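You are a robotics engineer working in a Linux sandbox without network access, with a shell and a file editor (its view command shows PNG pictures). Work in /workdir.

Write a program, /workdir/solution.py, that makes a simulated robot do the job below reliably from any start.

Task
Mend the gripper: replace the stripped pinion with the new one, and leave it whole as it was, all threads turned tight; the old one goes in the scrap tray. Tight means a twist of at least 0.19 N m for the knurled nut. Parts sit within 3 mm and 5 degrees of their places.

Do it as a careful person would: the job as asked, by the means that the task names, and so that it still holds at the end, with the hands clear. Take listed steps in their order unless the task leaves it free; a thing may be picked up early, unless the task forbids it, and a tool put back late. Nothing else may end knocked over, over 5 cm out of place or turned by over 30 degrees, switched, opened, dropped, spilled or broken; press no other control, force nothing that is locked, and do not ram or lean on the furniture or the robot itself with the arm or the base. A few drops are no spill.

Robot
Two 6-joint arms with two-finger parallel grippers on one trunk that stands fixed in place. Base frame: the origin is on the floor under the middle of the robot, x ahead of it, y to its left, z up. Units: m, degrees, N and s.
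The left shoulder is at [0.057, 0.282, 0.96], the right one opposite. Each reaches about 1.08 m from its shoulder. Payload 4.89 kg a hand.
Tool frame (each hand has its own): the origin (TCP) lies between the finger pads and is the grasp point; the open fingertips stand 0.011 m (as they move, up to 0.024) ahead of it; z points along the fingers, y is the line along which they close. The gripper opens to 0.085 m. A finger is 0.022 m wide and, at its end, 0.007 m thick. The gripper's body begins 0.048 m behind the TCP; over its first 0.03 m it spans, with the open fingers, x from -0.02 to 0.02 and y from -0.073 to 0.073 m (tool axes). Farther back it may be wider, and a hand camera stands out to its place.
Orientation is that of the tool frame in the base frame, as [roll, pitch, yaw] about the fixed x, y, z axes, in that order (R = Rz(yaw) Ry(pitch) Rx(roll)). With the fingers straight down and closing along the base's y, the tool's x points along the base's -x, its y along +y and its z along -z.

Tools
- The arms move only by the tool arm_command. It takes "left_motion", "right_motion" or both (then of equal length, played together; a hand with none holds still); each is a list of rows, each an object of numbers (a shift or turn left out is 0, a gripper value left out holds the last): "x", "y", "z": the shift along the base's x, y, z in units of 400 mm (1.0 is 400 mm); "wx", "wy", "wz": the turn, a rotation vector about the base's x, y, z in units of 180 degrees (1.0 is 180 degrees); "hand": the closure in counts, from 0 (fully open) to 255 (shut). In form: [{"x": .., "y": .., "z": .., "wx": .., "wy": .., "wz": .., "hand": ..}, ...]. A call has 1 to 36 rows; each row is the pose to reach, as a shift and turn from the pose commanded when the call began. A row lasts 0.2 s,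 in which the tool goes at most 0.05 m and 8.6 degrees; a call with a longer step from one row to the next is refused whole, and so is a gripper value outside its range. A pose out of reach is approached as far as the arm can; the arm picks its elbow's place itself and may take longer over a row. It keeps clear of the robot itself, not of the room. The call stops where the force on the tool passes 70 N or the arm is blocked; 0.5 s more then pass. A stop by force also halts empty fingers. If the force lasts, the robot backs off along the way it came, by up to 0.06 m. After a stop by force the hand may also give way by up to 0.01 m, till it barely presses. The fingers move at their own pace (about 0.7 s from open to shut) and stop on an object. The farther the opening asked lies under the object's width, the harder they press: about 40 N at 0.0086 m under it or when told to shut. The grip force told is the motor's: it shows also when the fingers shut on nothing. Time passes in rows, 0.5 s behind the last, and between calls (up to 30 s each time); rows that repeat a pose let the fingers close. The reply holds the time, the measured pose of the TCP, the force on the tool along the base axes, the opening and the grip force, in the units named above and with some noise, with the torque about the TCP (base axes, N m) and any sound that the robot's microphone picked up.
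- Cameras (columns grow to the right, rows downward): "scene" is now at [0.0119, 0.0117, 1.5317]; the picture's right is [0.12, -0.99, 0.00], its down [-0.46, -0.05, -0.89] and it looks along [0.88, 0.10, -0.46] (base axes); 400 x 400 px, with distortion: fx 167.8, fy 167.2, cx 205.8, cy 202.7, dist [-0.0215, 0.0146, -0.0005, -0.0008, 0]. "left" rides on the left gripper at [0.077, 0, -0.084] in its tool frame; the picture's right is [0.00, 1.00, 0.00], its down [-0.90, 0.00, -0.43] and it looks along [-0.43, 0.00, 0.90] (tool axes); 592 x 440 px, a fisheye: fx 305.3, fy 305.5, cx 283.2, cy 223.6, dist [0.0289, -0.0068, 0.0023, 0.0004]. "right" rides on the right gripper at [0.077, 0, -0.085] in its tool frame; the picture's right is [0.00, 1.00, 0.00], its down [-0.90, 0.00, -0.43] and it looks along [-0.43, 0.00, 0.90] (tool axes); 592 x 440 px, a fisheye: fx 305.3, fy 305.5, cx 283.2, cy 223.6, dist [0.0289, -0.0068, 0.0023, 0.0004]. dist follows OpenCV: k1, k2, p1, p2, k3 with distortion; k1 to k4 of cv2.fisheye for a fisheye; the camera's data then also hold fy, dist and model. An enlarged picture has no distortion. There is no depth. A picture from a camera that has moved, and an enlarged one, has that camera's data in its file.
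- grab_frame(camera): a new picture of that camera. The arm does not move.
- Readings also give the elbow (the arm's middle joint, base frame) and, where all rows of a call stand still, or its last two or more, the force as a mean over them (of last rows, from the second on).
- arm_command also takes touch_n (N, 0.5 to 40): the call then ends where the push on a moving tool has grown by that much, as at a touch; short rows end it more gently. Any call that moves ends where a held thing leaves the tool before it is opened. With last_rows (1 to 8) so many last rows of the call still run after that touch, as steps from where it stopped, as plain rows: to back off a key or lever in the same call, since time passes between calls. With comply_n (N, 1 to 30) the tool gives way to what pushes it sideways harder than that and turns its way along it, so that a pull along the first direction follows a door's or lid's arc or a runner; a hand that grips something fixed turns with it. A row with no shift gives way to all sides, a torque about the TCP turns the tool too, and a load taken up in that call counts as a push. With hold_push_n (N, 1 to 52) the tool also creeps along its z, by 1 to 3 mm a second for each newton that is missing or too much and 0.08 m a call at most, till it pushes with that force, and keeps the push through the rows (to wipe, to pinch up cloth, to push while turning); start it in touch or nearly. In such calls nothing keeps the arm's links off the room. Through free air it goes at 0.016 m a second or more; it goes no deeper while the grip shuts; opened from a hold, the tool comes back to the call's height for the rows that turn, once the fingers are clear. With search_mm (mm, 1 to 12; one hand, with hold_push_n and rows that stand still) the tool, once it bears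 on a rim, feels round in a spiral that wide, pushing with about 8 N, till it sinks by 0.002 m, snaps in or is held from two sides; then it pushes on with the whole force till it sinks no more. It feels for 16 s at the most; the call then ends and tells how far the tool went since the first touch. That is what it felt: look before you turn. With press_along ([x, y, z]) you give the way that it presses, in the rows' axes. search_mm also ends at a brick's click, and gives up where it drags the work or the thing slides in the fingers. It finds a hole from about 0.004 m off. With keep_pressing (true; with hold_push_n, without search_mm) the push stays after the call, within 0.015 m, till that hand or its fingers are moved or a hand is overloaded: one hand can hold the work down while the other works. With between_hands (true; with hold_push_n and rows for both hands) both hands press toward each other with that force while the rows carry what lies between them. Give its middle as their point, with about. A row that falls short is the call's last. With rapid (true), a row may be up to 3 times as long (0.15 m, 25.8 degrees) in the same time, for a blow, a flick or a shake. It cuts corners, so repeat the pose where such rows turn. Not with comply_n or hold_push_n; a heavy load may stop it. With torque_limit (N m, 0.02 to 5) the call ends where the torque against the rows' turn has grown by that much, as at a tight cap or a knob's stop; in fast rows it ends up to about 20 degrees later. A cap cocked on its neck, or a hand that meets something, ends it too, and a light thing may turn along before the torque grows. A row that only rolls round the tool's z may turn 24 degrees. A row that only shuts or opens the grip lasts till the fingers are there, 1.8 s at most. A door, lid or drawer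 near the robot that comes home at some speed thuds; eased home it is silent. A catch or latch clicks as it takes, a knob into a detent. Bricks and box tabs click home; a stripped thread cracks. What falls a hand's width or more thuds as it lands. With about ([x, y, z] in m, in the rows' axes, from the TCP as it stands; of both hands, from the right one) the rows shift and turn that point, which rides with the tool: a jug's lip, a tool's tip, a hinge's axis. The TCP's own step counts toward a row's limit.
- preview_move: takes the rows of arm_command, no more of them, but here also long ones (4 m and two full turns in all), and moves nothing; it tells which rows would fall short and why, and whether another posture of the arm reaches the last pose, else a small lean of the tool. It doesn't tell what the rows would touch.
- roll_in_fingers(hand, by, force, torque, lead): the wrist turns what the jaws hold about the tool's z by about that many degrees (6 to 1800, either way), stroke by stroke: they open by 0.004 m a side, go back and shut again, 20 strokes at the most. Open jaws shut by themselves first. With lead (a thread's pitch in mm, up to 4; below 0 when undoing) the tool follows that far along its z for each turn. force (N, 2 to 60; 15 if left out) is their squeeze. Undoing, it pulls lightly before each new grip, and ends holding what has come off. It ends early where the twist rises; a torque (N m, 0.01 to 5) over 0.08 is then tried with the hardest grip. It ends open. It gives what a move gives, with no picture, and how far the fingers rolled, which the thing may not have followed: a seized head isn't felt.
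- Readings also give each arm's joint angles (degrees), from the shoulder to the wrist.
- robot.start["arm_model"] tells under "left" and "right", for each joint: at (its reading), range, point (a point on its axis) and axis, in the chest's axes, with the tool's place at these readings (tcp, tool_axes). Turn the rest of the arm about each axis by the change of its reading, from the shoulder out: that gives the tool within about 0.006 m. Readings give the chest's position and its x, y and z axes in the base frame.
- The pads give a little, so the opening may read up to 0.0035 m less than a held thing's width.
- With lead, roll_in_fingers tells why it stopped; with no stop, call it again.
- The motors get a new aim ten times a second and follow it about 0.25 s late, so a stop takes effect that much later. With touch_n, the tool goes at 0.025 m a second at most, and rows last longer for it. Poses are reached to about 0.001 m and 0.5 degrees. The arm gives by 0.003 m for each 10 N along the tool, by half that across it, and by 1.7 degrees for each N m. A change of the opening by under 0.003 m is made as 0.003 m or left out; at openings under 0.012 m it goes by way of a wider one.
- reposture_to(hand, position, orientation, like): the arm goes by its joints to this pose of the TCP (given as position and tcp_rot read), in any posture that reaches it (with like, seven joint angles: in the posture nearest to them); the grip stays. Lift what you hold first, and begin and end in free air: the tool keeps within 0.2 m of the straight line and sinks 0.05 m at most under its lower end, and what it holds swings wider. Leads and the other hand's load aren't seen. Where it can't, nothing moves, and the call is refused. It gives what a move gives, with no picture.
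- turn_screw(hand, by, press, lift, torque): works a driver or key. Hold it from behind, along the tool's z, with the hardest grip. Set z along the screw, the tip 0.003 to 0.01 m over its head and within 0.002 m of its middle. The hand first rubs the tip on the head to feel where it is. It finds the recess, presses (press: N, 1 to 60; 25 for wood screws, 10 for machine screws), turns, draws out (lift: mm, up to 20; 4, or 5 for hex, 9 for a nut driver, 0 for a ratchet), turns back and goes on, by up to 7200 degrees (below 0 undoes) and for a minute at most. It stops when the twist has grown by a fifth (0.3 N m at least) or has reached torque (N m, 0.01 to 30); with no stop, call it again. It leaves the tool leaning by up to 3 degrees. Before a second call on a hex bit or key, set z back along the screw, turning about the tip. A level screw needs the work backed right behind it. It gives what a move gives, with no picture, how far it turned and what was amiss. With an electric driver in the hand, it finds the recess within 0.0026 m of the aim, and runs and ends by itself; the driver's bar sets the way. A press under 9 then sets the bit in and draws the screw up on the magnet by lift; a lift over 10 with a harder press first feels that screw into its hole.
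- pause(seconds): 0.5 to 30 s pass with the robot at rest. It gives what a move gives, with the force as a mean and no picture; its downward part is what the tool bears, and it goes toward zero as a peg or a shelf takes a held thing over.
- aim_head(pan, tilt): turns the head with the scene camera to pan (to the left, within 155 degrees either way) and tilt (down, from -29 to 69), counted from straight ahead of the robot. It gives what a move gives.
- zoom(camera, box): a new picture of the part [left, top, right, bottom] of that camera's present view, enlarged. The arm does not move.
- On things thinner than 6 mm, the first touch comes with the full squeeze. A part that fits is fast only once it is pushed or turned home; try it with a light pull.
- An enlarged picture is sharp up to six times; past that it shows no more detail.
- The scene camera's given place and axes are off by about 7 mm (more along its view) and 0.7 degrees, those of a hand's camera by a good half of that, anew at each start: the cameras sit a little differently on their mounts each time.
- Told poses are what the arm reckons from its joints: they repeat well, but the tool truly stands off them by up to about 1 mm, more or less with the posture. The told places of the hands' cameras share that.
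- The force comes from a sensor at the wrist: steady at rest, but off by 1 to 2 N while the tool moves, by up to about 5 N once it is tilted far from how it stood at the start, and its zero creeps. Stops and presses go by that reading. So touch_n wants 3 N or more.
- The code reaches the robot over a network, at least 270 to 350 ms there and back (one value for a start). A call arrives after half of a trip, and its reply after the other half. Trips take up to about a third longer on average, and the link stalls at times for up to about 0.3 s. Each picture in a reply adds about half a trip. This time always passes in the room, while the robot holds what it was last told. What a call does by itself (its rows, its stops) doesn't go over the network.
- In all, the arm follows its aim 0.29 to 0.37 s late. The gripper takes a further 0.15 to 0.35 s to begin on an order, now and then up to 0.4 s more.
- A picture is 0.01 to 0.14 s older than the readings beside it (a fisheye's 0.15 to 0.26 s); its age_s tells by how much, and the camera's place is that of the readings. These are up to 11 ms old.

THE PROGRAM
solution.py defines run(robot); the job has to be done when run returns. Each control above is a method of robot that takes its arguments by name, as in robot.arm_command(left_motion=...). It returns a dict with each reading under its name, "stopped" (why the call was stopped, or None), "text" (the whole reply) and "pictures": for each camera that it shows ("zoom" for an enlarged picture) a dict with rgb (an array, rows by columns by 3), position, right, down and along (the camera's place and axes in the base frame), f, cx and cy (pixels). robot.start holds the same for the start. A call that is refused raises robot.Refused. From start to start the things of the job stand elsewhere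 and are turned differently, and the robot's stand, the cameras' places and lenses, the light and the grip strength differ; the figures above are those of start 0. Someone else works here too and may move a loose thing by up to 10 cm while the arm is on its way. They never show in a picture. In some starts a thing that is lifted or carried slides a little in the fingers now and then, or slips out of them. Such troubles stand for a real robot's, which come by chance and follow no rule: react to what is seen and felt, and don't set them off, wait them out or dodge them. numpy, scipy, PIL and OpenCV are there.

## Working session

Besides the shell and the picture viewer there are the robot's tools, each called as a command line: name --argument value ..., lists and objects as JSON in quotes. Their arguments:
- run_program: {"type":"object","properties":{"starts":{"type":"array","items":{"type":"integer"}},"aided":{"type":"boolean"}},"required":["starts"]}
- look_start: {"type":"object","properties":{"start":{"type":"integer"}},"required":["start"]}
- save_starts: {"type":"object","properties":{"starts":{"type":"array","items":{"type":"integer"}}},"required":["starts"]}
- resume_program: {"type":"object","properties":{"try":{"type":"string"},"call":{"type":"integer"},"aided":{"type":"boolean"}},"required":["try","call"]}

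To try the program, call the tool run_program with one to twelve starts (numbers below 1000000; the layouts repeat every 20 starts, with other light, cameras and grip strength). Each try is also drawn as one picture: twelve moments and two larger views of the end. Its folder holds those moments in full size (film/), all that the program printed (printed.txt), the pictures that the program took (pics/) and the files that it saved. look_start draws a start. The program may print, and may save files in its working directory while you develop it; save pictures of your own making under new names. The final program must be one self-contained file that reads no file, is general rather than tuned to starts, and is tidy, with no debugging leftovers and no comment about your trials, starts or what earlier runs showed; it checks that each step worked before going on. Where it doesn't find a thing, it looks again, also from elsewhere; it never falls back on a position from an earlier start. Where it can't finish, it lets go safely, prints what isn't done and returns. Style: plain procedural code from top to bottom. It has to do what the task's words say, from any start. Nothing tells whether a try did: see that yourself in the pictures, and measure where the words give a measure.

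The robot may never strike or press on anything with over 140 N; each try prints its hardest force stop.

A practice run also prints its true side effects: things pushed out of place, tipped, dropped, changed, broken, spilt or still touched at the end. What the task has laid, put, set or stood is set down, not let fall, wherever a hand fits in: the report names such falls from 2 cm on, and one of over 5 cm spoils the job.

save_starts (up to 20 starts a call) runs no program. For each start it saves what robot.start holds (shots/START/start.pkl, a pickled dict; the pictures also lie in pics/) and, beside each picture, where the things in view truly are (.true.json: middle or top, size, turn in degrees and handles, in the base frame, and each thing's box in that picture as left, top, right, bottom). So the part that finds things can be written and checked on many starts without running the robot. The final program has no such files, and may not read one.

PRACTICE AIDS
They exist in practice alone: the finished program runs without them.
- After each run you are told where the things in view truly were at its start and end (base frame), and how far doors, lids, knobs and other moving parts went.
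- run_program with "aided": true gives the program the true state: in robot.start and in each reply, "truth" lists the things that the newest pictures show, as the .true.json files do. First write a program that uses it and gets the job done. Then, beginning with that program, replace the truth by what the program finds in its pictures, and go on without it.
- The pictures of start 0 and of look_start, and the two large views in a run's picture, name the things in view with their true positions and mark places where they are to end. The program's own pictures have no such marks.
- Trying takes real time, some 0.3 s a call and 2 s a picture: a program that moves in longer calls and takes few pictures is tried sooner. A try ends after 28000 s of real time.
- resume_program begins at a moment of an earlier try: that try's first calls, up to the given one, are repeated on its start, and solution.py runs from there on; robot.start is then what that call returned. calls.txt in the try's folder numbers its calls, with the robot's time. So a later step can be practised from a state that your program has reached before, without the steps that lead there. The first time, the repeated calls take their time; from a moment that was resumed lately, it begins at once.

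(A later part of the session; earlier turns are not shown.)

```bash
cd /workdir/dev; cat src/4_*.py src/5_*.py
```

```text
# ---------------------------------------------------------------- moving the working hand

def reading(name):
    return np.array(job["reply"][job["hand"] + "_" + name])


def measured_pose():
    axes = Rotation.from_euler("xyz", reading("tcp_rot"), degrees=True).as_matrix() @ FLIP
    return 1000 * reading("position") - FINGERTIP * axes[:, 2], axes


def opening():
    return 1000 * float(reading("grip_width"))


def wrist_angle():
    """The last joint's angle, signed so that it grows as the hand turns anticlockwise seen from above."""
    return job["side"] * reading("joint angles")[6]


def call(control, **arguments):
    try:
        return getattr(job["robot"], control)(**arguments)
    except job["robot"].Refused as refusal:
        raise Mishap(f"the robot refused a call ({refusal})") from refusal


def use_hand(side):
    job["side"], job["hand"] = side, "left" if side > 0 else "right"
    job["tip"], job["axes"] = measured_pose()


def play(rows, **limits):
    """Run rows of (fingertip place, turn since the call began, opening); returns whether a limit ended them."""
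    motion = []
    for tip, spin, width in rows:
        axes = turn(spin) @ job["axes"]
        shift = tip - job["tip"] + FINGERTIP * (axes[:, 2] - job["axes"][:, 2])
        row = dict(zip(("x", "y", "z", "wx", "wy", "wz"), np.r_[shift / 400, spin / 180].tolist()))
        if width is not None:
            row["hand"] = int(np.clip(round((87.2 - width) / 0.3466), 0, 255))
        motion.append(row)
    job["reply"] = call("arm_command", **{job["hand"] + "_motion": motion}, **limits)
    stopped = job["reply"]["stopped"]
    short = np.linalg.norm(measured_pose()[0] - tip) > 8
    job["tip"], job["axes"] = measured_pose() if stopped or short else (tip, axes)
    if job["held"] and (opening() < job["least"] - 0.5 or "left the tool" in (stopped or "")):
        name = let_go()
        raise Mishap(f"the {name} slipped out of the fingers")
    if stopped and not limits or short and not stopped:
        raise Mishap(stopped or "the arm fell short of its aim")
    return bool(stopped)


def shares(count, hold):
    count = int(np.clip(np.ceil(count), 1, 32))
    return [k / count for k in range(1, count + 1)] + [1.0] * hold


def roll(angle, rise=0.0, before=None, after=None, step=23.5, hold=0, **limits):
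    """Turn the hand anticlockwise about its own axis, with the fingers set to an opening before and after."""
    axis = job["axes"][:, 2]
    rows = [(job["tip"] + share * rise * axis, share * angle * axis, None) for share in shares(abs(angle) / step, hold)]
    if before is not None:
        rows.insert(0, (job["tip"], 0 * axis, before))
    if after is not None:
        rows.append((*rows[-1][:2], after))
    return play(rows, **limits)


def move(tip, axes=None, width=None, step=40, hold=0, **limits):
    """Move the fingertips in a straight line, turning the hand the way that keeps the wrist within its range."""
    spin = np.zeros(3)
    if axes is not None:
        heading = wrist_angle() - job["side"] * reading("joint angles")[0]
        swing = yaw_of(axes) - heading - wrap(yaw_of(job["axes"]) - heading)
        if abs(swing) > 110:
            roll(swing)
        spin = Rotation.from_matrix(axes @ job["axes"].T).as_rotvec(degrees=True)
    way = tip - job["tip"]
    count = max(np.linalg.norm(way) / step, np.linalg.norm(spin) / 8)
    return play([(job["tip"] + share * way, share * spin, width) for share in shares(count, hold)], **limits)


def set_fingers(width, hold=0):
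    play([(job["tip"], np.zeros(3), width)] * (1 + hold))


def from_shoulder(place):
    return np.array([place[0] - 60, place[1] - 420 * job["side"], place[2] - 960])


def bearing(place):
    x, y, _ = from_shoulder(place)
    return np.degrees(np.arctan2(y, x))


def reaches(tip, axes):
    """Whether the arm takes this pose with its elbow still a little bent."""
    wrist = from_shoulder(tip + (FINGERTIP + 242) * axes[:, 2])
    angle = np.arctan2(wrist[1], wrist[0]) + job["side"] * np.arcsin(134 / np.hypot(*wrist[:2]))
    ahead = np.array([np.cos(angle), np.sin(angle), 0])
    link = np.cross(axes[:, 2], np.cross(UP, ahead))
    wrist = wrist + 100 * link / np.linalg.norm(link)
    return (wrist @ ahead) ** 2 + wrist[2] ** 2 < 425 ** 2 + 392 ** 2 + 2 * 425 * 392 * np.cos(np.radians(14))


def leaning(tip, axes):
    """The axes, leant towards the shoulder by as little as lets the arm reach tip."""
    pivot = rz(bearing(tip))[:, 1]
    for lean in np.arange(0, 45, 0.5):
        if reaches(tip, turn(-lean * pivot) @ axes):
            return turn(-lean * pivot) @ axes
    raise Mishap("a place is out of reach")


def at_height(place, height):
    return np.array([place[0], place[1], job["table"] + height])


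def rise():
    if job["tip"][2] < job["table"] + CLEAR - 1:
        tip = at_height(job["tip"], CLEAR)
        move(tip, None if reaches(tip, job["axes"]) else leaning(tip, job["axes"]), step=30)
    if tilt_of(job["axes"]) > 20:
        move(job["tip"], leaning(job["tip"], rz(yaw_of(job["axes"]))))


def travel(tip, axes, width=None):
    """Go to a pose by way of a height at which the hand and its load clear the model, and come to rest there."""
    rise()
    if tip[2] < job["table"] + CLEAR - 1:
        above = at_height(tip, CLEAR)
        move(above, leaning(above, axes), width)
    move(tip, leaning(tip, axes), width, hold=1)


def step_aside():
    rise()
    move(np.array([450.0, 480.0 * job["side"], job["table"] + 340]), LEVEL, hold=1)


# ---------------------------------------------------------------- finding things

def zoom(camera, middle, half):
    left, top = int(middle[0] - half), int(middle[1] - half)
    box = [left, top, left + int(2 * half), top + int(2 * half)]
    picture = call("zoom", camera=camera, box=box)["pictures"]["zoom"]
    tip, axes = measured_pose()
    return {"rgb": picture["rgb"], "cache": {}, "told f": picture["f"], "f": picture["f"],
            "centre": np.array([picture["cx"], picture["cy"]]), "eye": 1000 * np.array(picture["position"]),
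            "axes": np.array([picture["right"], picture["down"], picture["along"]]),
            "tip": tip, "hand": axes, "width": opening(),
            "load": np.array(PARTS[job["held"]]["size"]) / 2 + 3 if job["held"] else (0, 0)}


def look(point, radius):
    """An enlarged picture, from the working hand's camera, of what lies within about radius of a point."""
    tip, axes = measured_pose()
    sight = CAMERA_AXES @ ((point - tip) @ axes - CAMERA_PLACE - job["mount"][:3])
    aside = np.hypot(*sight[:2]) + 1e-6
    camera = job["robot"].start["pictures"][job["hand"]]
    size = np.array(camera["rgb"].shape[1::-1])
    middle = [camera["cx"], camera["cy"]] + camera["f"] * np.arctan2(aside, sight[2]) * sight[:2] / aside
    half = np.clip(camera["f"] * radius / np.linalg.norm(sight), 49, size.min() / 2 - 1)
    return mounted(zoom(job["hand"], np.clip(middle, half, size - half), half), job["mount"])


def tones(view, points):
    """Log red/green, log blue/green and log brightness of the picture at a grid of points; nan where unseen."""
    rgb = sample(blurred(view), pixels(view, points))
    hidden = (rgb.sum(2) == 0) | behind_hand(view, points.reshape(-1, 3)).reshape(points.shape[:2])
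    logs = np.log(np.dstack([rgb, rgb.mean(2)]) + 6)
    return np.where(hidden[..., None], np.nan, logs[..., [0, 2, 3]] - logs[..., [1]] * [1, 1, 0])


def likeness(view, points, colour):
    """How well the picture shows a colour at a grid of points: 1 at best, 0.5 at the edge of its range."""
    middle, spread = COLOURS[colour]
    distance = (((tones(view, points) - job["table tone"] - middle) / spread) ** 2).sum(2)
    return np.nan_to_num(1 / (1 + distance ** 2 / 2))


def on_model(points):
    place, axes = job["model"]
    return place + np.asarray(points, float) @ axes.T


def part_box(name, place):
    half = np.array(PARTS[name]["size"]) * [0.5, 0.5, 0]
    return np.array([place - half, place + half + PARTS[name]["size"][2] * UP])


def model_boxes(without=None):
    fitted = [part_box(name, PARTS[name]["seat"]) for name in job["fitted"] if name != without]
    return np.array([*BLOCK_BOXES, *fitted])


def model_shape(view, place, axes, extra=()):
    """The model's edges as it is built up now, less those that it hides from this view."""
    edges = [BLOCK, *extra] + [put(NUT, PARTS[name]["seat"]) for name in job["fitted"] if "nut" in name]
    edges = np.concatenate(edges if "bracket" in job["fitted"] else edges + [POSTS])
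    eye = (view["eye"] - place) @ axes
    crossings = (model_boxes()[:, :, None] - edges[:, 0]) / (eye - edges[:, 0] + 1e-9)
    enter, leave = crossings.min(1).max(2), crossings.max(1).min(2)
    return edges[~((enter < leave) & (enter * np.linalg.norm(eye) > 2)).any(0)]


def scan_for_model(view, places, yaws, radius):
    """The likeliest rough poses of the model near some places, the best first, each as score, place and axes."""
    extra = [put(PLATE, 77 * UP)] if "bracket" in job["fitted"] else []
    results = [spot(view, model_shape(view, place, LEVEL, extra)[::2], [(place, rz(yaw)) for yaw in yaws], radius)
               for place in places]
    return sorted(results, key=lambda result: -result[0])


def head_guesses():
    """Rough places of the model, as the head's camera sees it from one direction after another."""
    camera = job["robot"].start["pictures"]["scene"]
    for pan, tilt in ((0, 42), (0, 47), (20, 42), (-20, 42)):
        call("aim_head", pan=pan, tilt=tilt)
        view = zoom("scene", (camera["cx"], camera["cy"]), 0.37 * camera["f"])
        middle = on_plane(view, np.array(view["rgb"].shape[1::-1]) / 2, job["table"] * UP)
        places = middle + grid(np.arange(-200, 151, 50), np.arange(-250, 251, 50)).reshape(-1, 3)
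        for score, place, axes in scan_for_model(view, places, (-15, 0, 15), 28):
            red, blue, _ = tones(view, place + grid((-10, 0, 10), (-8, 0, 8), 83) @ axes.T).mean((0, 1))
            if score > 0.2 and red > 0.1 and blue < -0.5:
                yield place
                break


def see_model(view, place, axes, radius):
    """Fit the model near a pose and, if it is there, remember that pose."""
    poses = [(place, axes @ rz(yaw)) for yaw in (-2, -1, 0, 1, 2)]
    place, axes, quality = locate(view, model_shape(view, place, axes), poses, radius)
    if quality > 0.45:
        job["model"] = place, axes
    return quality > 0.45


def overview(place):
    travel(at_height(place, 230) - [50, 0, 0], LEVEL)
    return look(at_height(place, 40), 1000)


def view_model(tip_on_model, yaw, tilt=LEVEL):
    """Hover over a point of the model, turned by yaw against it, and measure afresh where the model stands."""
    for attempt in range(3):
        travel(at_height(on_model(tip_on_model), CLEAR), job["model"][1] @ rz(yaw) @ tilt)
        if see_model(look(on_model(50 * UP), 85), *job["model"], 5 + 10 * attempt):
            return
        place, axes = job["model"]
        places = place + grid(np.arange(-120, 121, 40), np.arange(-120, 121, 40)).reshape(-1, 3)
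        score, place, axes = scan_for_model(overview(place), places, yaw_of(axes) + np.arange(-30, 31, 5), 22)[0]
        if score > 0.2:
            job["model"] = place, axes
    raise Mishap("the model can't be made out")


def hand_points(width):
    """Points on the undersides of the fingers, their linkage, the gripper's body and its camera."""
    finger = [grid(np.linspace(-reach, reach, 5), width / 2 + np.linspace(0, out, count), z)
              for reach, out, count, z in ((11, 7, 2, 0), (11, 13, 3, 6), (14, 15, 4, 30), (18, 35, 6, 40))]
    body = [grid(np.linspace(-20, 20, 7), np.linspace(0, 73, 12), 70),
            grid(np.linspace(-100, 38, 20), np.linspace(0, 30, 5), 92)]
    half = np.concatenate([points.reshape(-1, 3) for points in finger + body])
    return np.concatenate([half, half * [1, -1, 1]])


def clearance(tip, axes, width, name):
    """The hand's least distance from the model and from the loose parts other than the named one."""
    points = tip + hand_points(width) @ axes.T
    groups = [(*job["model"], model_boxes(name))]
    groups += [(*pose, part_box(other, 0 * UP)[None]) for other, pose in job["loose"].items() if other != name]
    gaps = []
    for place, frame, boxes in groups:
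        local = ((points - place) @ frame)[:, None]
        outside = np.maximum(boxes[:, 0] - local, local - boxes[:, 1])
        gaps.append((np.linalg.norm(np.maximum(outside, 0), axis=2) + np.minimum(outside.max(2), 0)).min())
    return min(gaps)


def free_spots(view, colour, wish, width, stretch=0, yaw=0, height=0):
    """Places on a surface of one colour with room for a disc that is stretched along yaw, the nearest to wish first."""
    points = on_model(grid(np.arange(-220, 81, 2), np.arange(-330, 331, 2), height))
    free = cv2.medianBlur((likeness(view, points, colour) > 0.3).astype(np.uint8), 5)
    for place in job["blocked"] + [place for place, _ in job["loose"].values()]:
        free[np.linalg.norm(points - place, axis=2) < 17] = 0
    steps = np.arange(-80, 81, 2)
    x, y, _ = np.moveaxis(grid(steps, steps) @ rz(yaw), 2, 0)
    footprint = np.hypot(np.maximum(np.abs(x) - stretch / 2, 0), y) <= width / 2
    places = points[cv2.erode(free, footprint.astype(np.uint8), borderValue=0) > 0]
    return places[np.argsort(np.linalg.norm(places - wish, axis=1))]


def patches(views, name, near):
    """Points on the table or the model where most views show the part's colour and size, the likeliest first."""
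    length, width, height = PARTS[name]["size"]
    xs, ys = np.arange(-220, 141, 2), np.arange(-480, 481, 2)
    layers = np.array([grid(xs, ys, height / 2 + z) for z in range(0, 91, 10)])
    merit = np.zeros(layers.shape[:3], np.float32)
    for k, layer in enumerate(layers):
        like = np.median([likeness(view, on_model(layer), PARTS[name]["colour"]) for view in views], axis=0)
        merit[k] = gaussian_filter(like, (length + width) / 16) - 1.5 * gaussian_filter(like, (length + width) / 4)
    merit[1:] *= (np.abs(layers[1:, ..., :2]) < np.array([45, 55]) + length / 2).all(3)
    peaks = (merit == maximum_filter(merit, (7, 11, 11))) & (merit > 0.06)
    points = on_model(layers[peaks])
    ranks = np.linalg.norm((points - near)[:, :2], axis=1) / 1000 - merit[peaks]
    if name not in job["loose"]:  # the spare is looked for in its tray first
        ranks -= [any(lies_in(view, point, "green") for view in views) for point in points]
    return [point for point in points[np.argsort(ranks)]
            if not taken(name, point) and np.linalg.norm(from_shoulder(point)[:2]) < REACH]


def lies_in(view, place, tray_colour):
    return likeness(view, at_height(place, 4) + ring(22, 0)[None, :, 0], tray_colour).mean() > 0.25


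def judge(views, name, near):
    """The part's likeliest pose near a point, scored by both its edges and its colour."""
    score, middle, axes = any_pose(views, name, near, job["table"] + floor_under(views[1], near))
    inside = [middle + 0.75 * (outline(name, view, middle, axes)[None, :, 0] - middle) for view in views]
    colour = np.mean([likeness(view, points, PARTS[name]["colour"]).mean() for view, points in zip(views, inside)])
    if name == "bracket" and middle[2] > job["table"] + 9.5:  # unless both flanges show, they are underneath
        flanges = [put(FLANGE_EDGE, middle - 6.5 * axes[:, 2], axes @ rz(yaw)) for yaw in (0, 180)]
        if np.mean([min(slide(view, edge, 0.3)[0] for edge in flanges) for view in views]) < 0.15:
            middle, axes = middle - 7 * axes[:, 2], axes @ FLIP
    return score * colour, middle, axes


def floor_under(view, place):
    """The height of what a part stands on: a tray's floor or the table."""
    return 4 if lies_in(view, place, "red") or lies_in(view, place, "green") else 0
```

```bash
cd /workdir/dev; cat src/6_*.py
```

```text
# ---------------------------------------------------------------- picking up and putting down

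def seat_of(name):
    return on_model(PARTS[name]["seat"]), job["model"][1]


def held_pose():
    offset, axes = job["grasp"]
    return job["tip"] + job["axes"] @ offset, job["axes"] @ axes


def hand_for(place, axes):
    """The hand's pose that brings the held part to a pose."""
    hand = axes @ job["grasp"][1].T
    return place - hand @ job["grasp"][0], hand


def grasp_tilt():
    """The lean of the hand that keeps the held part level."""
    return rz(yaw_of(job["grasp"][1])) @ job["grasp"][1].T


def let_go():
    """Note that the held part is now loose, where the hand had it; returns its name."""
    name, job["held"] = job["held"], None
    job["loose"][name] = held_pose()
    return name


def spins(name):
    """The turns that have to be tried to recognise a part."""
    return {"bracket": np.arange(-90, 90, 2), "pinion": np.arange(-12, 13, 3)}.get(name.split()[-1], [0])


def usable(name, holds):
    """The holds that the arm reaches with the hand clear of known things, the roomy ones first and no two alike.

    A hold is the hand's place and axes and the width of what it grips.
    """
    rooms = [(clearance(tip, hand, width + 11, name), tip, hand, width) for tip, hand, width in holds
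             if -160 <= yaw_of(hand) * job["side"] <= 130 and reaches(tip, hand)]
    chosen = []
    for room, tip, hand, width in sorted(rooms, key=lambda entry: -min(entry[0] // 2, 2)):
        if room > 0 and all(np.linalg.norm((tip - other)[:2]) > 4 or abs(hand[:, 1] @ axes[:, 1]) < 0.9
                            for other, axes, _ in chosen):
            chosen.append((tip, hand, width))
    if not chosen:
        raise Mishap(f"there is no room to grip the {name}")
    return chosen


def slides(name):
    """How far beside its middle a part may be gripped when something is in the way."""
    return (0, 36, -36, 48, -48) if name == "bracket" else (0, 5, -5)


def grips(name, place, axes):
    """The holds on an upright part, leaning as far as the errand needs."""
    part = PARTS[name]
    tip = place + part["grip"] * UP
    goals = [tip + 15 * UP] + [at_height(seat_of(name)[0], part["peg"] + part["grip"] + 6)] * (name != "old pinion")
    lean = max(tilt_of(leaning(goal, LEVEL)) for goal in goals)
    offsets = [((slide_by, 0, 0), part["width"]) for slide_by in slides(name)]
    if name == "bracket":  # close to a wall it is pinched by its free flange; turning it end for end comes last
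        offsets[1:1] = [((0, aside, 5), 2.5) for aside in (14.8, -14.8)]
        choices = [(yaw_of(axes) + yaw, *offset) for yaw in (0, 180) for offset in offsets]
    else:
        heading = bearing(tip) if lean > 0.1 else yaw_of(job["model"][1])
        choices = [(heading + yaw, *offset) for offset in offsets for yaw in HEADINGS]
    holds = []
    for yaw, offset, width in choices:
        hand = rz(yaw) @ ry(-lean * np.sign(np.cos(np.radians(yaw - bearing(tip)))))
        holds.append((tip + rz(yaw) @ offset + 11 * abs(hand[2, 0]) * UP, hand, width))
    return usable(name, holds)


def has_colour(view, name, place):
    top = place + ring(0.38 * PARTS[name]["width"], PARTS[name]["size"][2] * (name != "bracket"))[None, :, 0]
    return likeness(view, top, PARTS[name]["colour"]).mean() > 0.12


def taken(name, point):
    """Whether another part of the same colour is known to lie at a point."""
    poses = {**{other: seat_of(other) for other in job["fitted"]}, **job["loose"]}
    for other, (place, axes) in poses.items():
        if other != name and PARTS[other]["colour"] == PARTS[name]["colour"]:
            size = np.array(PARTS[other]["size"])
            if (np.abs((point - place) @ axes - size * UP / 2) < size / 2 + [4, 4, 14]).all():
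                return True
    return False


def inspect(name, place, axes):
    """Look from close by for the part standing near a place on the table, and note its pose if it is there."""
    part = PARTS[name]
    tip, hand, _ = grips(name, place, axes)[0]
    travel(at_height(tip, CLEAR), hand, part["width"] + 11)
    if clearance(tip + 40 * UP, hand, 50, name) > 5:
        move(tip + 40 * UP, hand, step=10, hold=1, touch_n=8)
    view = look(place + part["size"][2] / 2 * UP, part["size"][0] / 2 + 28)
    place = at_height(place, floor_under(view, place))
    poses = [(place, rz(yaw_of(axes) + spin)) for spin in spins(name)]
    place, axes, quality = locate(view, part["shape"], poses, 16)
    if quality < 0.6 or not has_colour(view, name, place) or taken(name, place + 6 * UP):
        return False
    job["loose"][name] = place, axes
    return True


def seat_yaw(name):
    """The hand's heading against the model at which it fits between the posts and the jaws."""
    return -90 * job["side"] if name == "collar" or "pinion" in name else 0


def seen_on_peg(name):
    """Look from above whether the part is on its peg, and note it as fitted or as loose there if it is."""
    part = PARTS[name]
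    job["loose"].pop(name, None)
    job["fitted"].add(name)
    view_model(part["seat"], seat_yaw(name))
    job["fitted"].discard(name)
    seat, axes = job["loose"][name] = seat_of(name)
    view = look(seat + 12 * UP, part["size"][0] / 2 + 18)
    turns = spins(name) if "pinion" in name else (-1, 0, 1)
    poses = [(seat + height * UP, axes @ rz(spin)) for height in np.arange(0, 14, 1.5) for spin in turns]
    place, axes, quality = locate(view, part["shape"], poses, 1.2)
    if quality < 0.5 or not has_colour(view, name, place):
        return False
    job["loose"][name] = np.r_[seat[:2], place[2]], axes
    if place[2] < seat[2] + 4 or "nut" in name:
        del job["loose"][name]
        job["fitted"].add(name)
    return True


def squeeze(name, width, slack=0):
    """Shut the fingers on a part that may be narrower by slack; returns whether nothing else is between them."""
    job["width"], job["least"] = width, width - slack - 2.5
    set_fingers(job["least"] - 3, hold=1)
    if opening() < job["least"]:
        raise Mishap(f"the fingers missed the {name}")
    return opening() < width + 2


def straddle(name, holds, slack=0):
    """Grip a part by the first of some holds at which the fingers meet nothing else."""
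    for count, (tip, hand, width) in enumerate(holds[:9]):
        if count or np.linalg.norm((tip - job["tip"])[:2]) > 25 or abs(yaw_of(hand @ job["axes"].T)) > 20:
            travel(at_height(tip, CLEAR), hand, width + 11)
        if not move(tip + 22 * UP, hand, width + 11, step=10, touch_n=8):
            move(tip, step=5, hold=1, touch_n=7)
        if job["tip"][2] < tip[2] + 2:
            if squeeze(name, width, slack):
                return
            set_fingers(width + 11)
    raise Mishap(f"something keeps the fingers from the {name}")


def pick_up(name):
    """Grip a part that is on the model or stands where it was last seen, and lift it clear."""
    part = PARTS[name]
    if name in job["fitted"]:
        view_model(part["seat"], seat_yaw(name))
        place, axes = job["loose"][name] = seat_of(name)
        job["fitted"].discard(name)
        straddle(name, [(place + part["grip"] * UP, axes @ rz(seat_yaw(name)), part["width"])])
    else:
        place, axes = job["loose"][name]
        straddle(name, grips(name, place, axes), slack=4 * (name == "bracket"))
    off_centre = np.linalg.norm((job["tip"] - place)[:2])
    take_hold(name, place, axes if name in ("bracket", "new pinion") else rz(yaw_of(job["axes"])))
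    if off_centre > 10:
        raise Mishap(f"the {name} lay hemmed in and could only be gripped off its middle")


def take_hold(name, place, axes):
    """Note that the fingers now hold a part that has this pose, and lift it clear."""
    job["grasp"] = (place - job["tip"]) @ job["axes"], job["axes"].T @ axes
    job["held"] = name
    job["loose"].pop(name, None)
    job["fitted"].discard(name)
    lift()


def lift():
    """Draw the held part straight up, gently for as long as it may be on a peg, and let it go if it is stuck."""
    place = held_pose()[0]
    if place[2] > job["table"] + 30:
        free = job["table"] + PARTS[job["held"]]["peg"] + 3 - place[2]
        start = job["tip"]
        if move(start + max(free, 8) * UP, step=4, touch_n=9):
            move(start, step=3, touch_n=15)
            raise Mishap(f"the {let_go()} is stuck")
    rise()


def check_grasp():
    """Measure how the held part lies in the fingers; returns whether that is near enough to how it was gripped."""
    name, part = job["held"], PARTS[job["held"]]
    view = look(held_pose()[0] + part["size"][2] / 2 * UP, part["size"][0] / 2 + 12)
    offset, relative = job["grasp"]
    place, axes = view["tip"] + view["hand"] @ offset, view["hand"] @ relative
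    if name == "bracket":  # it alone is long enough to show how far it has slid down
        poses = [(place - sunk * UP, axes @ rz(spin)) for sunk in range(7) for spin in (-1, 0, 1)]
        seen, seen_axes, quality = locate(view, BRACKET, poses, 2, sink=1, tilt=2)
    else:
        poses = [(place, axes @ rz(spin)) for spin in spins(name)]
        seen, seen_axes, quality = locate(view, part["shape"], poses, 4, tilt=2)
    if quality < 0.5 or np.linalg.norm((seen - place)[:2]) > 2 or tilt_of(axes.T @ seen_axes) > 5:
        return False
    spin = yaw_of(axes.T @ seen_axes) * (name in ("bracket", "new pinion"))
    job["grasp"] = offset + (seen - place) * [0.5, 0.5, 1] @ view["hand"], relative @ rz(spin)
    return True


def set_down(place, hand):
    """Lower the held part till it rests on the surface at a place, let go and withdraw."""
    name = job["held"]
    tip = place - hand @ job["grasp"][0]
    travel(at_height(tip, CLEAR), hand)
    if not move(tip + 4 * UP, hand, step=10, touch_n=5):
        move(tip - 5 * UP, step=1.5, hold=1, touch_n=3)
    if job["tip"][2] > tip[2] + 8:
        job["blocked"].append(place)
        raise Mishap(f"something lies where the {name} was to go")
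    let_go()
    job["loose"][name] = place, rz(yaw_of(job["loose"][name][1]))
    set_fingers(job["width"] + 11)
    move(job["tip"] + (70 if tilt_of(hand) > 45 else 25) * hand[:, 2], step=12)


def park(name):
    """Put the held part down on a free piece of table in front of the model."""
    wish = on_model([*PARKING[name], 0])
    tilt = grasp_tilt()
    steep = tilt_of(tilt) > 15
    above = at_height(on_model([-60, PARKING[name][1] / 2, 0]), CLEAR + 40 * steep)
    travel(above, job["model"][1] @ (LEVEL if steep else tilt))
    view = look(wish, 1000)
    if steep and tilt[0, 2] > 0:  # these headings keep the forearm off the table
        yaws = (-150,) if name == "bracket" else (-150, 120)
    else:
        yaws = (0, -90, 90) if name == "bracket" else (0,)
    stretch = 68 * (name == "bracket")
    for spare, yaw in product((40, 30, 20), job["side"] * np.array(yaws)):
        hand = job["model"][1] @ rz(yaw) @ tilt
        for place in free_spots(view, "table", wish, PARTS[name]["size"][1] + spare, stretch, yaw)[:600:3]:
            tip = place - hand @ job["grasp"][0]
            if reaches(tip, hand) and clearance(tip, hand, job["width"] + 11, name) > spare / 4:
                return set_down(place, hand)
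    raise Mishap(f"there is no free place for the {name}")


def seen_in_scrap(name):
    place, axes = job["loose"][name]
    return inspect(name, place, axes) and lies_in(look(place, 45), job["loose"][name][0], "red")


def scrap(name):
    """Set the held part down in the red tray and see that it lies there."""
    for shift in (130, -130, 0):
        travel(at_height(on_model([-50, shift, 0]), CLEAR + 40), LEVEL)
        places = free_spots(look(on_model([0, 1.4 * shift, 0]), 1000), "red", on_model([-100, 0, 0]), 66, height=4)
        if len(places):
            place = (places[0] + places.mean(0)) / 2
            set_down(place, leaning(place + 35 * UP, rz(bearing(place))))
            if not seen_in_scrap(name):
                raise Mishap(f"the {name} doesn't lie in the scrap tray")
            return
    raise Mishap("the scrap tray can't be found")


# ---------------------------------------------------------------- parts that have fallen or been moved

def examine(name, near):
    """Look at a point from three sides for the part in any attitude; returns a score, its middle and its axes."""
    above = at_height(near, CLEAR + 10)
    above[0] = min(above[0], job["model"][0][0] + 40)  # the leaflet stands behind the model
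    views = []
    for yaw in (-90, 0, 90):
        travel(above, job["model"][1] @ rz(yaw * job["side"]), 60)
        views.append(look(near, PARTS[name]["size"][0] / 2 + 22))
    score, middle, axes = judge(views, name, near)
    vain_tries = sum(np.linalg.norm(middle - point) < 10 for point in job["tried"])
    return 0 if taken(name, middle) else score * 0.7 ** vain_tries, middle, axes


def righting(name, axes, hand):
    """The hand's tilt that would level a part gripped like this, and the nearest to it that the table allows."""
    top = axes[:, 2] @ hand
    wanted = wrap(np.degrees(np.arctan2(-top[0], top[2])) - 60) + 60
    return wanted, np.clip(wanted, -30, 75 if name == "bracket" else 55)


def askew_grips(name, middle, axes):
    """The holds on a part in any attitude, those from which it can be righted best first."""
    waist = middle + {"nut": 3, "pinion": -5.5}.get(name.split()[-1], 0) * axes[:, 2]
    if name == "bracket":
        yaws = np.degrees(np.arctan2(-axes[0, 1], axes[1, 1])) + np.array([0, 180])
    elif 20 < tilt_of(axes) < 160:
        yaws = np.degrees(np.arctan2(axes[1, 2], axes[0, 2])) + np.array([0, 180])
    else:
        yaws = bearing(middle) + HEADINGS
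    hands = [rz(yaw) @ ry(lean) for lean in (0, -30, 25) for yaw in yaws]
    hands.sort(key=lambda hand: abs(np.subtract(*righting(name, axes, hand))) // 20)
    holds = []
    for depth, slide_by, hand in product((6, 2), slides(name), hands):
        tip = waist - depth * hand[:, 2] + (slide_by + 14 * hand[2, 0] * (waist[2] < job["table"] + 6)) * hand[:, 0]
        tip[2] = max(tip[2], job["table"] + 2 + 11 * abs(hand[2, 0]))
        holds.append((tip, hand, PARTS[name]["size"][1]))
    return usable(name, holds)


def shove(middle, axes):
    """Push the hemmed-in bracket along its length, away from the model's middle, so that one end comes to stand out."""
    along = np.degrees(np.arctan2(axes[1, 0], axes[0, 0]))
    way = rz(along)[:, 0] * np.sign(rz(along)[:, 0] @ (middle - on_model((30, 0, 0))))
    start = middle - 68 * way
    start[2] = max(start[2] - 4, job["table"] + 5)
    tip, hand, _ = usable("bracket", [(start, leaning(start, rz(along + yaw)), 0) for yaw in (0, 180, 90, -90)])[0]
    travel(at_height(tip, CLEAR), hand, 14)
    if not move(tip, hand, step=5, touch_n=5):
        move(tip + 21 * way, step=2, hold=1, touch_n=5)
    move(job["tip"] - 3 * way)


def stand_up(name, middle, axes):
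    """Move a part that lies askew or on the model to the table, as upright as one tilt of the hand gets it.

    A bracket that lies on its back is stood on one end, past the vertical, so that it tips over the right way up.
    """
    size = np.array(PARTS[name]["size"])
    job["tried"].append(middle)
    try:
        holds = askew_grips(name, middle, axes)
    except Mishap:
        if name != "bracket":
            raise
        return shove(middle, axes)
    straddle(name, holds, slack=size[1] / 4)
    job["tried"].pop()
    if name == "bracket" and tilt_of(axes) > 120 and np.linalg.norm((job["tip"] - middle)[:2]) > 25:
        axes = axes @ FLIP  # held by one end, it is first laid down as it is
    _, y, z = (middle - job["model"][0]) @ job["model"][1]
    if z > RACK_TOP and abs(y) + size[1] / 2 > JAW_GAP / 2:  # it is drawn out from under the jaw's pad
        shift = UP - np.sign(y) * min(abs(y) + size[1] / 2 - JAW_GAP / 2, 4) * job["model"][1][:, 1]
        move(job["tip"] + shift, step=1.5, touch_n=5)
        middle = middle + shift
    frame = job["axes"] @ ry(-righting(name, axes, job["axes"])[1])
    hand = job["tip"] + hand_points(opening()) @ job["axes"].T
    below = min(((hand - middle) @ frame[:, 2]).min(), -np.abs(frame[:, 2] @ axes) @ size / 2)
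    ahead = 40 * (name == "bracket" and tilt_of(axes) > 120)
    take_hold(name, middle + frame @ [ahead, 0, below], frame)
    park(name)


def search(name):
    """Look for the part round the model and then to either side of it; returns its middle and axes."""
    last = job["loose"].get(name, job["model"])[0]
    best = [0]
    for shifts in ((-120, 0, 120), (-200, -260, -320), (200, 260, 320)):
        views = [overview(on_model((-20, shift, 0))) for shift in shifts]
        for point in patches(views, name, last)[:4]:
            best = max(best, examine(name, point), key=lambda result: result[0])
            if best[0] > SURE:
                return best[1:]
    if best[0] < SURE / 2:
        raise Mishap(f"the {name} can't be found")
    return best[1:]


def find(name):
    """Find a loose part where it was last, on its peg or anywhere else, and stand it up if need be."""
    if name in job["loose"]:
        last, axes = job["loose"][name]
        if last[2] < job["table"] + 30:
            if inspect(name, last, axes):
                return
        elif np.linalg.norm((last - seat_of(name)[0])[:2]) < 25 and seen_on_peg(name):
            return
    for _ in range(5):
        middle, axes = search(name)
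        place = middle - PARTS[name]["size"][2] / 2 * UP
        if tilt_of(axes) < 15 and place[2] < job["table"] + 9:
            if axes[:, 0] @ job["loose"].get(name, job["model"])[1][:, 0] < 0:
                axes = axes @ rz(180)  # its ends look alike, so it is taken to point as it did before
            if inspect(name, place, axes):
                return
            score, middle, axes = examine(name, middle)
            if score < SURE / 2:
                continue
        stand_up(name, middle, axes)
    raise Mishap(f"the {name} can't be stood upright")


# ---------------------------------------------------------------- fitting parts onto the block

def probe(place, axes):
    """Lower the held part slowly to a pose from just above it; returns how far short of it the part is held up."""
    tip, hand = hand_for(place, axes)
    tip = tip - [0.7, 0.7, 0] * (measured_pose()[0] - job["tip"])  # the arm tends to miss its aim the same way again
    move(tip + PROBE * UP, hand)
    move(tip, step=2, hold=2)
    return measured_pose()[0][2] - tip[2]


def line_up(name, yaw):
    """Hover over the part's seat and measure the block and the grasp; returns the axes that the part is to have."""
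    view_model(PARTS[name]["seat"], yaw, grasp_tilt())
    if not check_grasp() and job["attempt"] < 4:  # the last attempts go by feel alone
        raise Mishap(f"the {name} has shifted in the fingers")
    period = {"bracket": 180, "new pinion": TOOTH}.get(name, 1)
    return job["model"][1] @ rz(period * round((yaw + yaw_of(job["grasp"][1])) / period))


def onto_peg(name, axes):
    """Feel the held part onto its peg, trying to either side if it doesn't sink; returns the place that let it on."""
    seat, peg = seat_of(name)[0], PARTS[name]["peg"]
    move(*hand_for(at_height(seat, peg + 10), axes), step=20)
    move(*hand_for(at_height(seat, peg + 3), axes), step=3, hold=1, touch_n=5)
    for x, y in ((0, 0), (1.3, 0), (-1.3, 0), (0, 1.3), (0, -1.3), (2.6, 0), (-2.6, 0)):
        place = at_height(seat + rz(yaw_of(job["axes"])) @ [x, y, 0], peg + 2 - PROBE)
        if probe(place, axes) < 2.2:
            return place
        move(job["tip"] + PROBE * UP)
    raise Mishap(f"the {name} doesn't go onto its peg")


def mesh_with_racks(place, axes):
    """Try the pinion on the racks, a little turned or shifted, till its teeth go between theirs.

    If the racks stand so that it can't take both, it is rocked on them, which draws them into step.
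    """
    move(*hand_for(at_height(place, RACK_TOP + 3), axes), step=4, hold=1, touch_n=7)
    place = at_height(place, RACK_TOP + 2 - PROBE)
    for aside, spin in [*product((0, 0.5, -0.5), (0, 2, -2, 4, -4)), *product([0], (6, -6, 8, -8, 10, -10, 12, -12))]:
        if probe(place + aside * job["model"][1][:, 1], axes @ rz(spin)) < 1.8:
            return
        move(job["tip"] + PROBE * UP)
    for swing in (5, 10, 15, 15):
        probe(place, axes)
        turns = np.r_[swing * np.sin(np.linspace(0, 2 * np.pi, 31)), 0, 0]
        play([(hand_for(place, axes @ rz(spin))[0], spin * UP, None) for spin in turns])
        if measured_pose()[0][2] < job["tip"][2] + 1.8:
            return
    raise Mishap("the pinion doesn't mesh with the racks")


def restore_jaws(name):
    """Turn the seated pinion square if meshing has left it turned, which puts the racks back where they stood."""
    part = PARTS[name]
    for _ in range(3):
        seat, axes = seat_of(name)
        poses = [(seat, axes @ rz(spin)) for spin in spins(name)]
        _, seen, quality = locate(look(seat + 12 * UP, 34), PINION, poses, 1.2)
        error = wrap(yaw_of(axes.T @ seen), TOOTH)
        if quality < 0.5 or abs(error) < 4:
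            return
        straddle(name, [(seat + part["grip"] * UP, axes @ rz(seat_yaw(name) + error / 2), part["width"])])
        roll(-error, step=3, hold=1, after=part["width"] + 11)
        view_model(part["seat"], seat_yaw(name))


def fit_part(name):
    """Slide the held pinion, collar or bracket down to its seat, let go and see that it sits there."""
    part = PARTS[name]
    axes = line_up(name, seat_yaw(name))
    place = onto_peg(name, axes)
    if name == "new pinion":
        mesh_with_racks(place, axes)
    home = job["tip"] + (seat_of(name)[0] - held_pose()[0])[2] * UP
    move(home + 2 * UP, step=3, touch_n=8)
    move(home - 1.5 * UP, step=2, hold=2)
    if measured_pose()[0][2] > home[2] + 2.5:
        raise Mishap(f"the {name} doesn't go home")
    let_go()
    set_fingers(part["width"] + 11)
    if not (seen_on_peg(name) and name in job["fitted"]):
        raise Mishap(f"the {name} doesn't sit in its place")
    if name == "new pinion":
        restore_jaws(name)
```

```bash
cd /workdir/dev; cat src/7_*.py src/8_*.py; cat x9.py; cat restore.py; cat wrap.py
```

```text
# ---------------------------------------------------------------- the knurled nuts

def nut_yaw(name):
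    return bearing(seat_of(name)[0]) - yaw_of(job["model"][1])


def nut_grip(name, height, yaw=None):
    """The hand's pose with its axis through a nut and its fingertips at a height; it leans only if it has to."""
    stud = seat_of(name)[0]
    hand = leaning(at_height(stud, 103), job["model"][1] @ rz(nut_yaw(name) if yaw is None else yaw))
    dip = 19 * np.hypot(*hand[:2, 2])
    return at_height(stud, 95) + (height + dip - 95) * hand[:, 2], hand


def feel_nut_top(name):
    """Press lightly on the nut's top with nearly shut fingers; returns how much higher it is than a seated nut's."""
    top = at_height(seat_of(name)[0], 97.6)
    hand = nut_grip(name, 97)[1]
    move(top + 14 * UP, hand, 14, step=20)
    move(top - 14 * UP, step=1.5, touch_n=4)
    move(job["tip"] - 2 * UP, hold=2)
    height = measured_pose()[0][2] - 7 * np.hypot(*hand[:2, 2]) - top[2]
    move(job["tip"] + 7 * UP)
    return height


def grip_deep(name, yaw):
    """Take the whole knurl in the hardest grip, which the bracket's flanges allow only near one heading of the hand."""
    move(*nut_grip(name, 93, yaw), 32, step=20)
    move(*nut_grip(name, 86.5, yaw), step=3, hold=1, touch_n=7)
    zero = reading("torque")[2]
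    set_fingers(0, hold=1)
    if abs(opening() - PARTS[name]["width"]) > 2:
        job["fitted"].discard(name)
        job["loose"][name] = seat_of(name)
        raise Mishap(f"the fingers missed the {name}")
    return zero


def sweep(name, way, height, limit):
    """One stroke of the wrist with a light grip, upwards (1) or downwards (-1); returns whether it ended early."""
    tip = nut_grip(name, height)[0]
    if np.linalg.norm(np.cross(tip - job["tip"], job["axes"][:, 2])) > 0.3 or job["tip"][2] < job["table"] + 90:
        move(tip, width=32)
    roll(-way * STROKE / 2 - wrist_angle(), rise=(tip - job["tip"]) @ job["axes"][:, 2])
    bite = 1.0 * (way < 0 and height > 93)
    if roll(way * STROKE, rise=way * STROKE / 360 - bite, before=22 - way / 2, after=32, torque_limit=limit):
        rode_off = opening() < PARTS[name]["width"] - 1.2
        set_fingers(32)
        if rode_off:  # a finger that climbs onto the nut can shift the model
            view_model(PARTS[name]["seat"], 0)
            move(*nut_grip(name, 106), step=20)
        return True
    return False


def unscrew(name):
    """Break a nut loose, undo it with strokes of the wrist and lift it off its stud."""
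    view_model(PARTS[name]["seat"], 0)
    move(*nut_grip(name, 106, -ARC), 32, step=20)
    for _ in range(2):
        grip_deep(name, -ARC)
        roll(2 * ARC, step=4, after=32)
    for stroke in range(11):
        if sweep(name, 1, 91.5 + min(stroke, 1), 0.3) or stroke < 6:
            continue
        tip, hand = nut_grip(name, THREAD_START + PARTS[name]["grip"])
        move(tip, hand)
        set_fingers(0, hold=2)
        slack = reading("mean force")[2]
        move(tip + 2.5 * UP, hold=2)
        pull = slack - reading("mean force")[2]
        move(tip)
        if pull < 2.5 and squeeze(name, PARTS[name]["width"]):
            return take_hold(name, at_height(seat_of(name)[0], THREAD_START), rz(yaw_of(hand)))
        set_fingers(32)
    raise Mishap(f"the {name} doesn't come off")


def tighten(name):
    """Turn the nut on in small steps with the hardest grip; returns the twist that it has borne at least twice."""
    twists = [0.0, 0.0]
    for arc in range(4):
        zero = grip_deep(name, ARC)
        for _ in range(6):
            if twists[-2] < TIGHT + 0.1:
                roll(-ARC / 3, hold=1)
                twists = sorted(twists + [reading("torque")[2] - zero])
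        set_fingers(32)
        if twists[-2] >= TIGHT + 0.1 or arc and twists[-2] < 0.1:
            break
    return twists[-2]


def screw_on(name):
    """Set the held nut on its stud, run it down with a light grip, tighten it and feel that it is down."""
    onto_peg(name, line_up(name, nut_yaw(name)))
    let_go()
    set_fingers(32)
    del job["loose"][name]
    job["fitted"].add(name)
    move(*nut_grip(name, 94))
    for stroke in range(12):
        snug = sweep(name, -1, 94 if stroke < 2 else 92, 0.08 if stroke > 4 else 0.15)
        if (snug and stroke > 4 or stroke > 7) and tighten(name) > TIGHT + 0.06:
            move(job["tip"] + 20 * UP)
            if feel_nut_top(name) > 1.5:
                raise Mishap(f"the {name} has bound above its seat")
            return
    raise Mishap(f"the {name} doesn't come tight")


# ---------------------------------------------------------------- the job

def calibrate(views):
    """Fit the camera's mount and the model's pose to views of the model; returns the share of edges that agree."""
    place, axes = job["model"]

    def scene(x):
        return [(mounted(view, x[:6]), put(WHOLE, place + [x[6], x[7], 0], axes @ rz(x[8]))) for view in views]

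    unknowns, quality = fit(scene, np.r_[job["mount"], 0, 0, 0], [4, 4, 4, 0.5, 0.5, 0.7, 2, 2, 1])
    job["mount"] = unknowns[:6]
    job["model"] = place + [unknowns[6], unknowns[7], 0], axes @ rz(unknowns[8])
    return quality


def align(views, radius, rises, turns):
    """Spot the model in each view, and shift it and the camera's mount so that the sightings come together."""
    place, axes = job["model"]
    slopes, sightings, yaws = [], [], []
    for view in (mounted(view, job["mount"]) for view in views):
        sight = (place + 85 * UP - view["eye"]) / np.linalg.norm(place + 85 * UP - view["eye"])
        poses = [(place + rise_by * sight, axes @ rz(spin)) for rise_by in rises for spin in turns]
        _, seen, seen_axes = spot(view, WHOLE, poses, radius)
        trust = LEVEL - 0.85 * np.outer(sight, sight)  # a picture tells little about distance
        slopes.append(trust @ np.c_[-view["hand"], LEVEL[:, :2]])
        sightings.append(trust @ (seen - place))
        yaws.append(yaw_of(seen_axes))
    shifts = np.linalg.lstsq(np.vstack(slopes), np.concatenate(sightings), rcond=None)[0]
    job["mount"][:3] += shifts[:3]
    job["model"] = place + [*shifts[3:], 0], rz(np.median(yaws))


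def survey(guess):
    """Measure the model, the table's height and the hand camera's mount; returns whether the model is near guess."""
    job["mount"], job["table"] = np.zeros(6), TABLE
    guess = at_height(guess, 0)
    view = overview(guess)
    places = guess + grid((-25, 25), (-25, 25)).reshape(-1, 3)
    score, place, axes = scan_for_model(view, places, np.arange(-30, 31, 3), 27)[0]
    if score < 0.15:
        return False
    job["model"] = place, axes
    foreground = on_model(grid(np.arange(-125, -70, 3), np.arange(-70, 71, 3)))
    job["table tone"] = np.nanmedian(tones(view, foreground), axis=(0, 1))
    views = []
    for yaw in (0, 90, -90, -160):
        travel(at_height(place, 160) - [20, 0, 0], rz(yaw * job["side"]))
        views.append(look(place + 80 * UP, 75))
    align(views, 36, range(-24, 25, 6), (-2, 0, 2))
    align(views, 5, range(-8, 9, 2), (-1, -0.5, 0, 0.5, 1))
    if calibrate(views) < 0.6:
        return False
    travel(*nut_grip("near nut", CLEAR))
    error = feel_nut_top("near nut")
    job["table"] += error
    job["mount"][2] += error
    set_fingers(36)
    job["model"] = job["model"][0] + error * UP, job["model"][1]
    move(*nut_grip("near nut", 92), step=4, hold=2, touch_n=7)
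    return calibrate(views + [look(job["tip"], 28)]) > 0.6


def recover():
    """After a mishap: put down what is still held, or open the fingers, and lift the hand clear."""
    if job["held"]:
        lift()
        park(job["held"])
    else:
        set_fingers(max(opening(), min(opening() + 11, 43)))
    rise()


def bring(name, destination):
    """Take a part and hand it to destination(name), beginning again after a mishap."""
    for attempt in range(7):
        job["attempt"] = attempt
        try:
            if attempt:
                recover()
            if name not in job["fitted"]:
                find(name)
            if name in job["fitted"] and destination is fit_part:
                return
            if name in job["fitted"] and "nut" in name:
                unscrew(name)
            else:
                pick_up(name)
            return destination(name)
        except Mishap as mishap:
            print(f"Trying again: {mishap}.")
    raise Mishap(f"the {name} couldn't be brought to its place")


def find_model():
    """Clear the head's view, find the model and choose the hand that will do the work."""
    for side in (1, -1):
        use_hand(side)
        step_aside()
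    for guess in head_guesses():
        use_hand(1 if guess[1] > 25 else -1)
        try:
            if survey(guess):
                return
        except Mishap as mishap:
            print(f"Looking again: {mishap}.")
        step_aside()
    raise Mishap("the model gripper can't be found")


def look_over():
    """A last look: the stripped pinion is still in the scrap tray and the model is whole."""
    if not seen_in_scrap("old pinion"):
        bring("old pinion", scrap)
    view_model((0, 0, 0), 0)
    if locate(look(on_model(85 * UP), 70), WHOLE, [job["model"]], 2)[2] < 0.5:
        raise Mishap("the model doesn't look whole")


def let_go_safely():
    """Park what is held or, failing that, lower it onto whatever is below, and open the fingers."""
    try:
        recover()
    except Mishap:
        if job["held"]:
            name = let_go()
            move(at_height(job["tip"], 2), step=5, touch_n=4)
            set_fingers(PARTS[name]["width"] + 11)


def run(robot):
    job.clear()
    job.update(robot=robot, reply=robot.start, table=TABLE, held=None, loose={}, blocked=[], tried=[],
               fitted=set(PARTS) - {"new pinion"})
    steps = [("take off", name, park) for name in ("near nut", "far nut", "bracket", "collar")]
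    steps += [("scrap", "old pinion", scrap)]
    steps += [("fit", name, fit_part) for name in ("new pinion", "collar", "bracket")]
    steps += [("screw on", name, screw_on) for name in ("far nut", "near nut")]
    try:
        try:
            find_model()
            while steps:
                bring(*steps[0][1:])
                del steps[0]
            look_over()
            print("The gripper is mended and the stripped pinion is in the scrap tray.")
        except Mishap as mishap:
            print(f"The job isn't done: {mishap}.")
            for verb, name, _ in steps:
                print(f"Still to do: {verb} the {name}.")
            let_go_safely()
        step_aside()
    except Mishap as mishap:
        print(f"The hand couldn't be drawn clear: {mishap}.")
def run(robot):
    restore(robot, STATE)
    try:
        job['fitted'].discard('bracket'); job['loose']['bracket'] = (seat_of('bracket')[0] + 50 * UP, job['model'][1])
        bring('bracket', park)
        find('bracket'); print('done', _f(job['loose']['bracket']))
    except Exception:
        _log(_tb.format_exc()); print(_tb.format_exc()[-900:])

def restore(robot, pkl):
    v = _pk.load(open(pkl, 'rb')) if isinstance(pkl, str) else pkl
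    job.clear(); job.update(attempt=0, blocked=[], tried=[], width=24.6, least=22.1); job.update(v['job'])
    class _RB:
        start = dict(robot.start, pictures=_START_PICS)
        def __getattr__(self, n): return getattr(robot, n)
    job.update(robot=_RB(), reply=robot.start)
    use_hand(job['side'])
_START_PICS = {k: dict(rgb=np.zeros((440, 592, 3), np.uint8), cx=283.2, cy=223.6, f=305.3) for k in ('left', 'right')}
def truth_now(point=None):
    r = job['robot'].zoom(camera=job['hand'], box=[150, 100, 450, 400]) if point is None else job['robot'].grab_frame(camera=point)
    return r.get('truth') or []
def nut_truth(name):
    s = seat_of(name)[0]
    ts = [t for t in truth_now() if 'nut' in t['name'] and np.hypot(1000 * t['centre'][0] - s[0], 1000 * t['centre'][1] - s[1]) < 10]
    return ts[0]['yaw'] if ts else None


# ======== development wrapper
import pickle as _pk, time as _tm, traceback as _tb, sys as _sy
_LOG = open('log.txt', 'w'); _N = [0]; _DEPTH = [0]; _T0 = _tm.time(); _TRUTH = {}
def _f(v):
    if isinstance(v, dict): return v.get('name', 'dict')
    if callable(v): return v.__name__
    if isinstance(v, np.ndarray):
        if v.shape == (3, 3): return 'R(%.1f,%.1f)' % (yaw_of(v), np.degrees(np.arccos(min(v[2, 2], 1))))
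        return str(np.round(v, 2).tolist()).replace(' ', '') if v.size <= 11 else 'arr%s' % (v.shape,)
    if isinstance(v, (tuple, list)): return '(' + ','.join(_f(e) for e in v[:4]) + (',..%d' % len(v) if len(v) > 4 else '') + ')'
    if isinstance(v, (float, np.floating)): return '%.3g' % v if abs(v) < 100 else '%.1f' % v
    return str(v)
def _log(*a):
    _LOG.write('%6.1f ' % job['reply']['clock'] + ' ' * _DEPTH[0] + ' '.join(str(e) for e in a) + '\n'); _LOG.flush()
def _tr(r):
    for t in r.get('truth') or []:
        if 'centre' in t and any(k in t['name'] for k in ('nut', 'pinion', 'collar', 'bracket', 'rack', 'body')):
            _log('   T', t['name'], [round(1000 * c) for c in t['centre']], 'yaw', t['yaw'], 'tilt', t['tilt'])
def _wrap(name, entry=True):
    fn = globals()[name]
    def inner(*a, **k):
        head = name + _f(a) + (str({x: _f(y) for x, y in k.items()}) if k else '')
        if entry: _log('>', head)
        _DEPTH[0] += 1
        try: r = fn(*a, **k)
        except Mishap as e:
            _DEPTH[0] -= 1; _log('!', name, e); raise
        _DEPTH[0] -= 1
        if r is not None or not entry: _log('<', name if entry else head, '=', _f(r))
        return r
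    inner.__name__ = name
    globals()[name] = inner
_play = play
def play(rows, **k):
    try: return _play(rows, **k)
    finally:
        r = job['reply']; h = job['hand']; p = measured_pose()
        extra = [l for l in r['text'].split('\n') if not l.startswith(('chest', 'head', 'left', 'right', 'clock', 'stopped'))]
        _log('.', _sy._getframe(2).f_code.co_name, len(rows), np.round(p[0], 1).tolist(), 'e', np.round(p[0] - rows[-1][0], 1).tolist(), _f(p[1]), 'j6 %.0f' % wrist_angle(), 'F', r.get(h + '_mean force', r.get(h + '_wrist_force')), 'Tz', r[h + '_torque'][2], 'w %.1f' % opening(), 'g', r[h + '_gripper_force'], (r['stopped'] or '')[:110], extra or '')
_zoom = zoom
def zoom(camera, middle, half):
    rb = job['robot']; z = rb.zoom; got = []
    class _R:
        start = rb.start; Refused = rb.Refused
        def zoom(self, **k): got.append(z(**k)); return got[0]
    job['robot'] = _R()
    try: v = _zoom(camera, middle, half)
    finally: job['robot'] = rb
    _N[0] += 1; f = _sy._getframe(1)
    while f.f_code.co_name in ('look', 'inner', 'overview'): f = f.f_back
    v['name'] = 'v%03d_%s' % (_N[0], f.f_code.co_name)
    cv2.imwrite(v['name'] + '.png', v['rgb'][:, :, ::-1])
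    _pk.dump({**{k: x for k, x in v.items() if k not in ('rgb', 'cache')}, 'truth': got[0].get('truth'), 'camera': camera, 'job': {k: x for k, x in job.items() if k not in ('robot', 'reply')}}, open(v['name'] + '.pkl', 'wb'))
    _log('LOOK', v['name']); _tr(got[0])
    return v
for _n in ('survey', 'bring', 'pick_up', 'find', 'inspect', 'park', 'scrap', 'set_down', 'fit_part', 'onto_peg', 'mesh_with_racks', 'unscrew', 'screw_on', 'tighten', 'recover', 'view_model', 'check_grasp', 'feel_nut_top', 'seen_on_peg', 'grip_deep', 'seen_in_scrap', 'examine', 'stand_up', 'search', 'straddle', 'look_over', 'restore_jaws', 'shove') + tuple(globals().get('_MORE', ())):
    if _n in globals(): _wrap(_n)
for _n in ('locate', 'scan_for_model', 'calibrate', 'usable', 'patches', 'free_spots', 'floor_under', 'probe', 'has_colour', 'judge'):
    if _n in globals(): _wrap(_n, False)
_run = run
def run(robot):
    try: _run(robot)
    except Exception:
        _log(_tb.format_exc()); print(_tb.format_exc()[-600:])
    _log('END mount', _f(job.get('mount')), 'table', job['table'], 'real', round(_tm.time() - _T0), 'cpu', round(_tm.process_time()))
```

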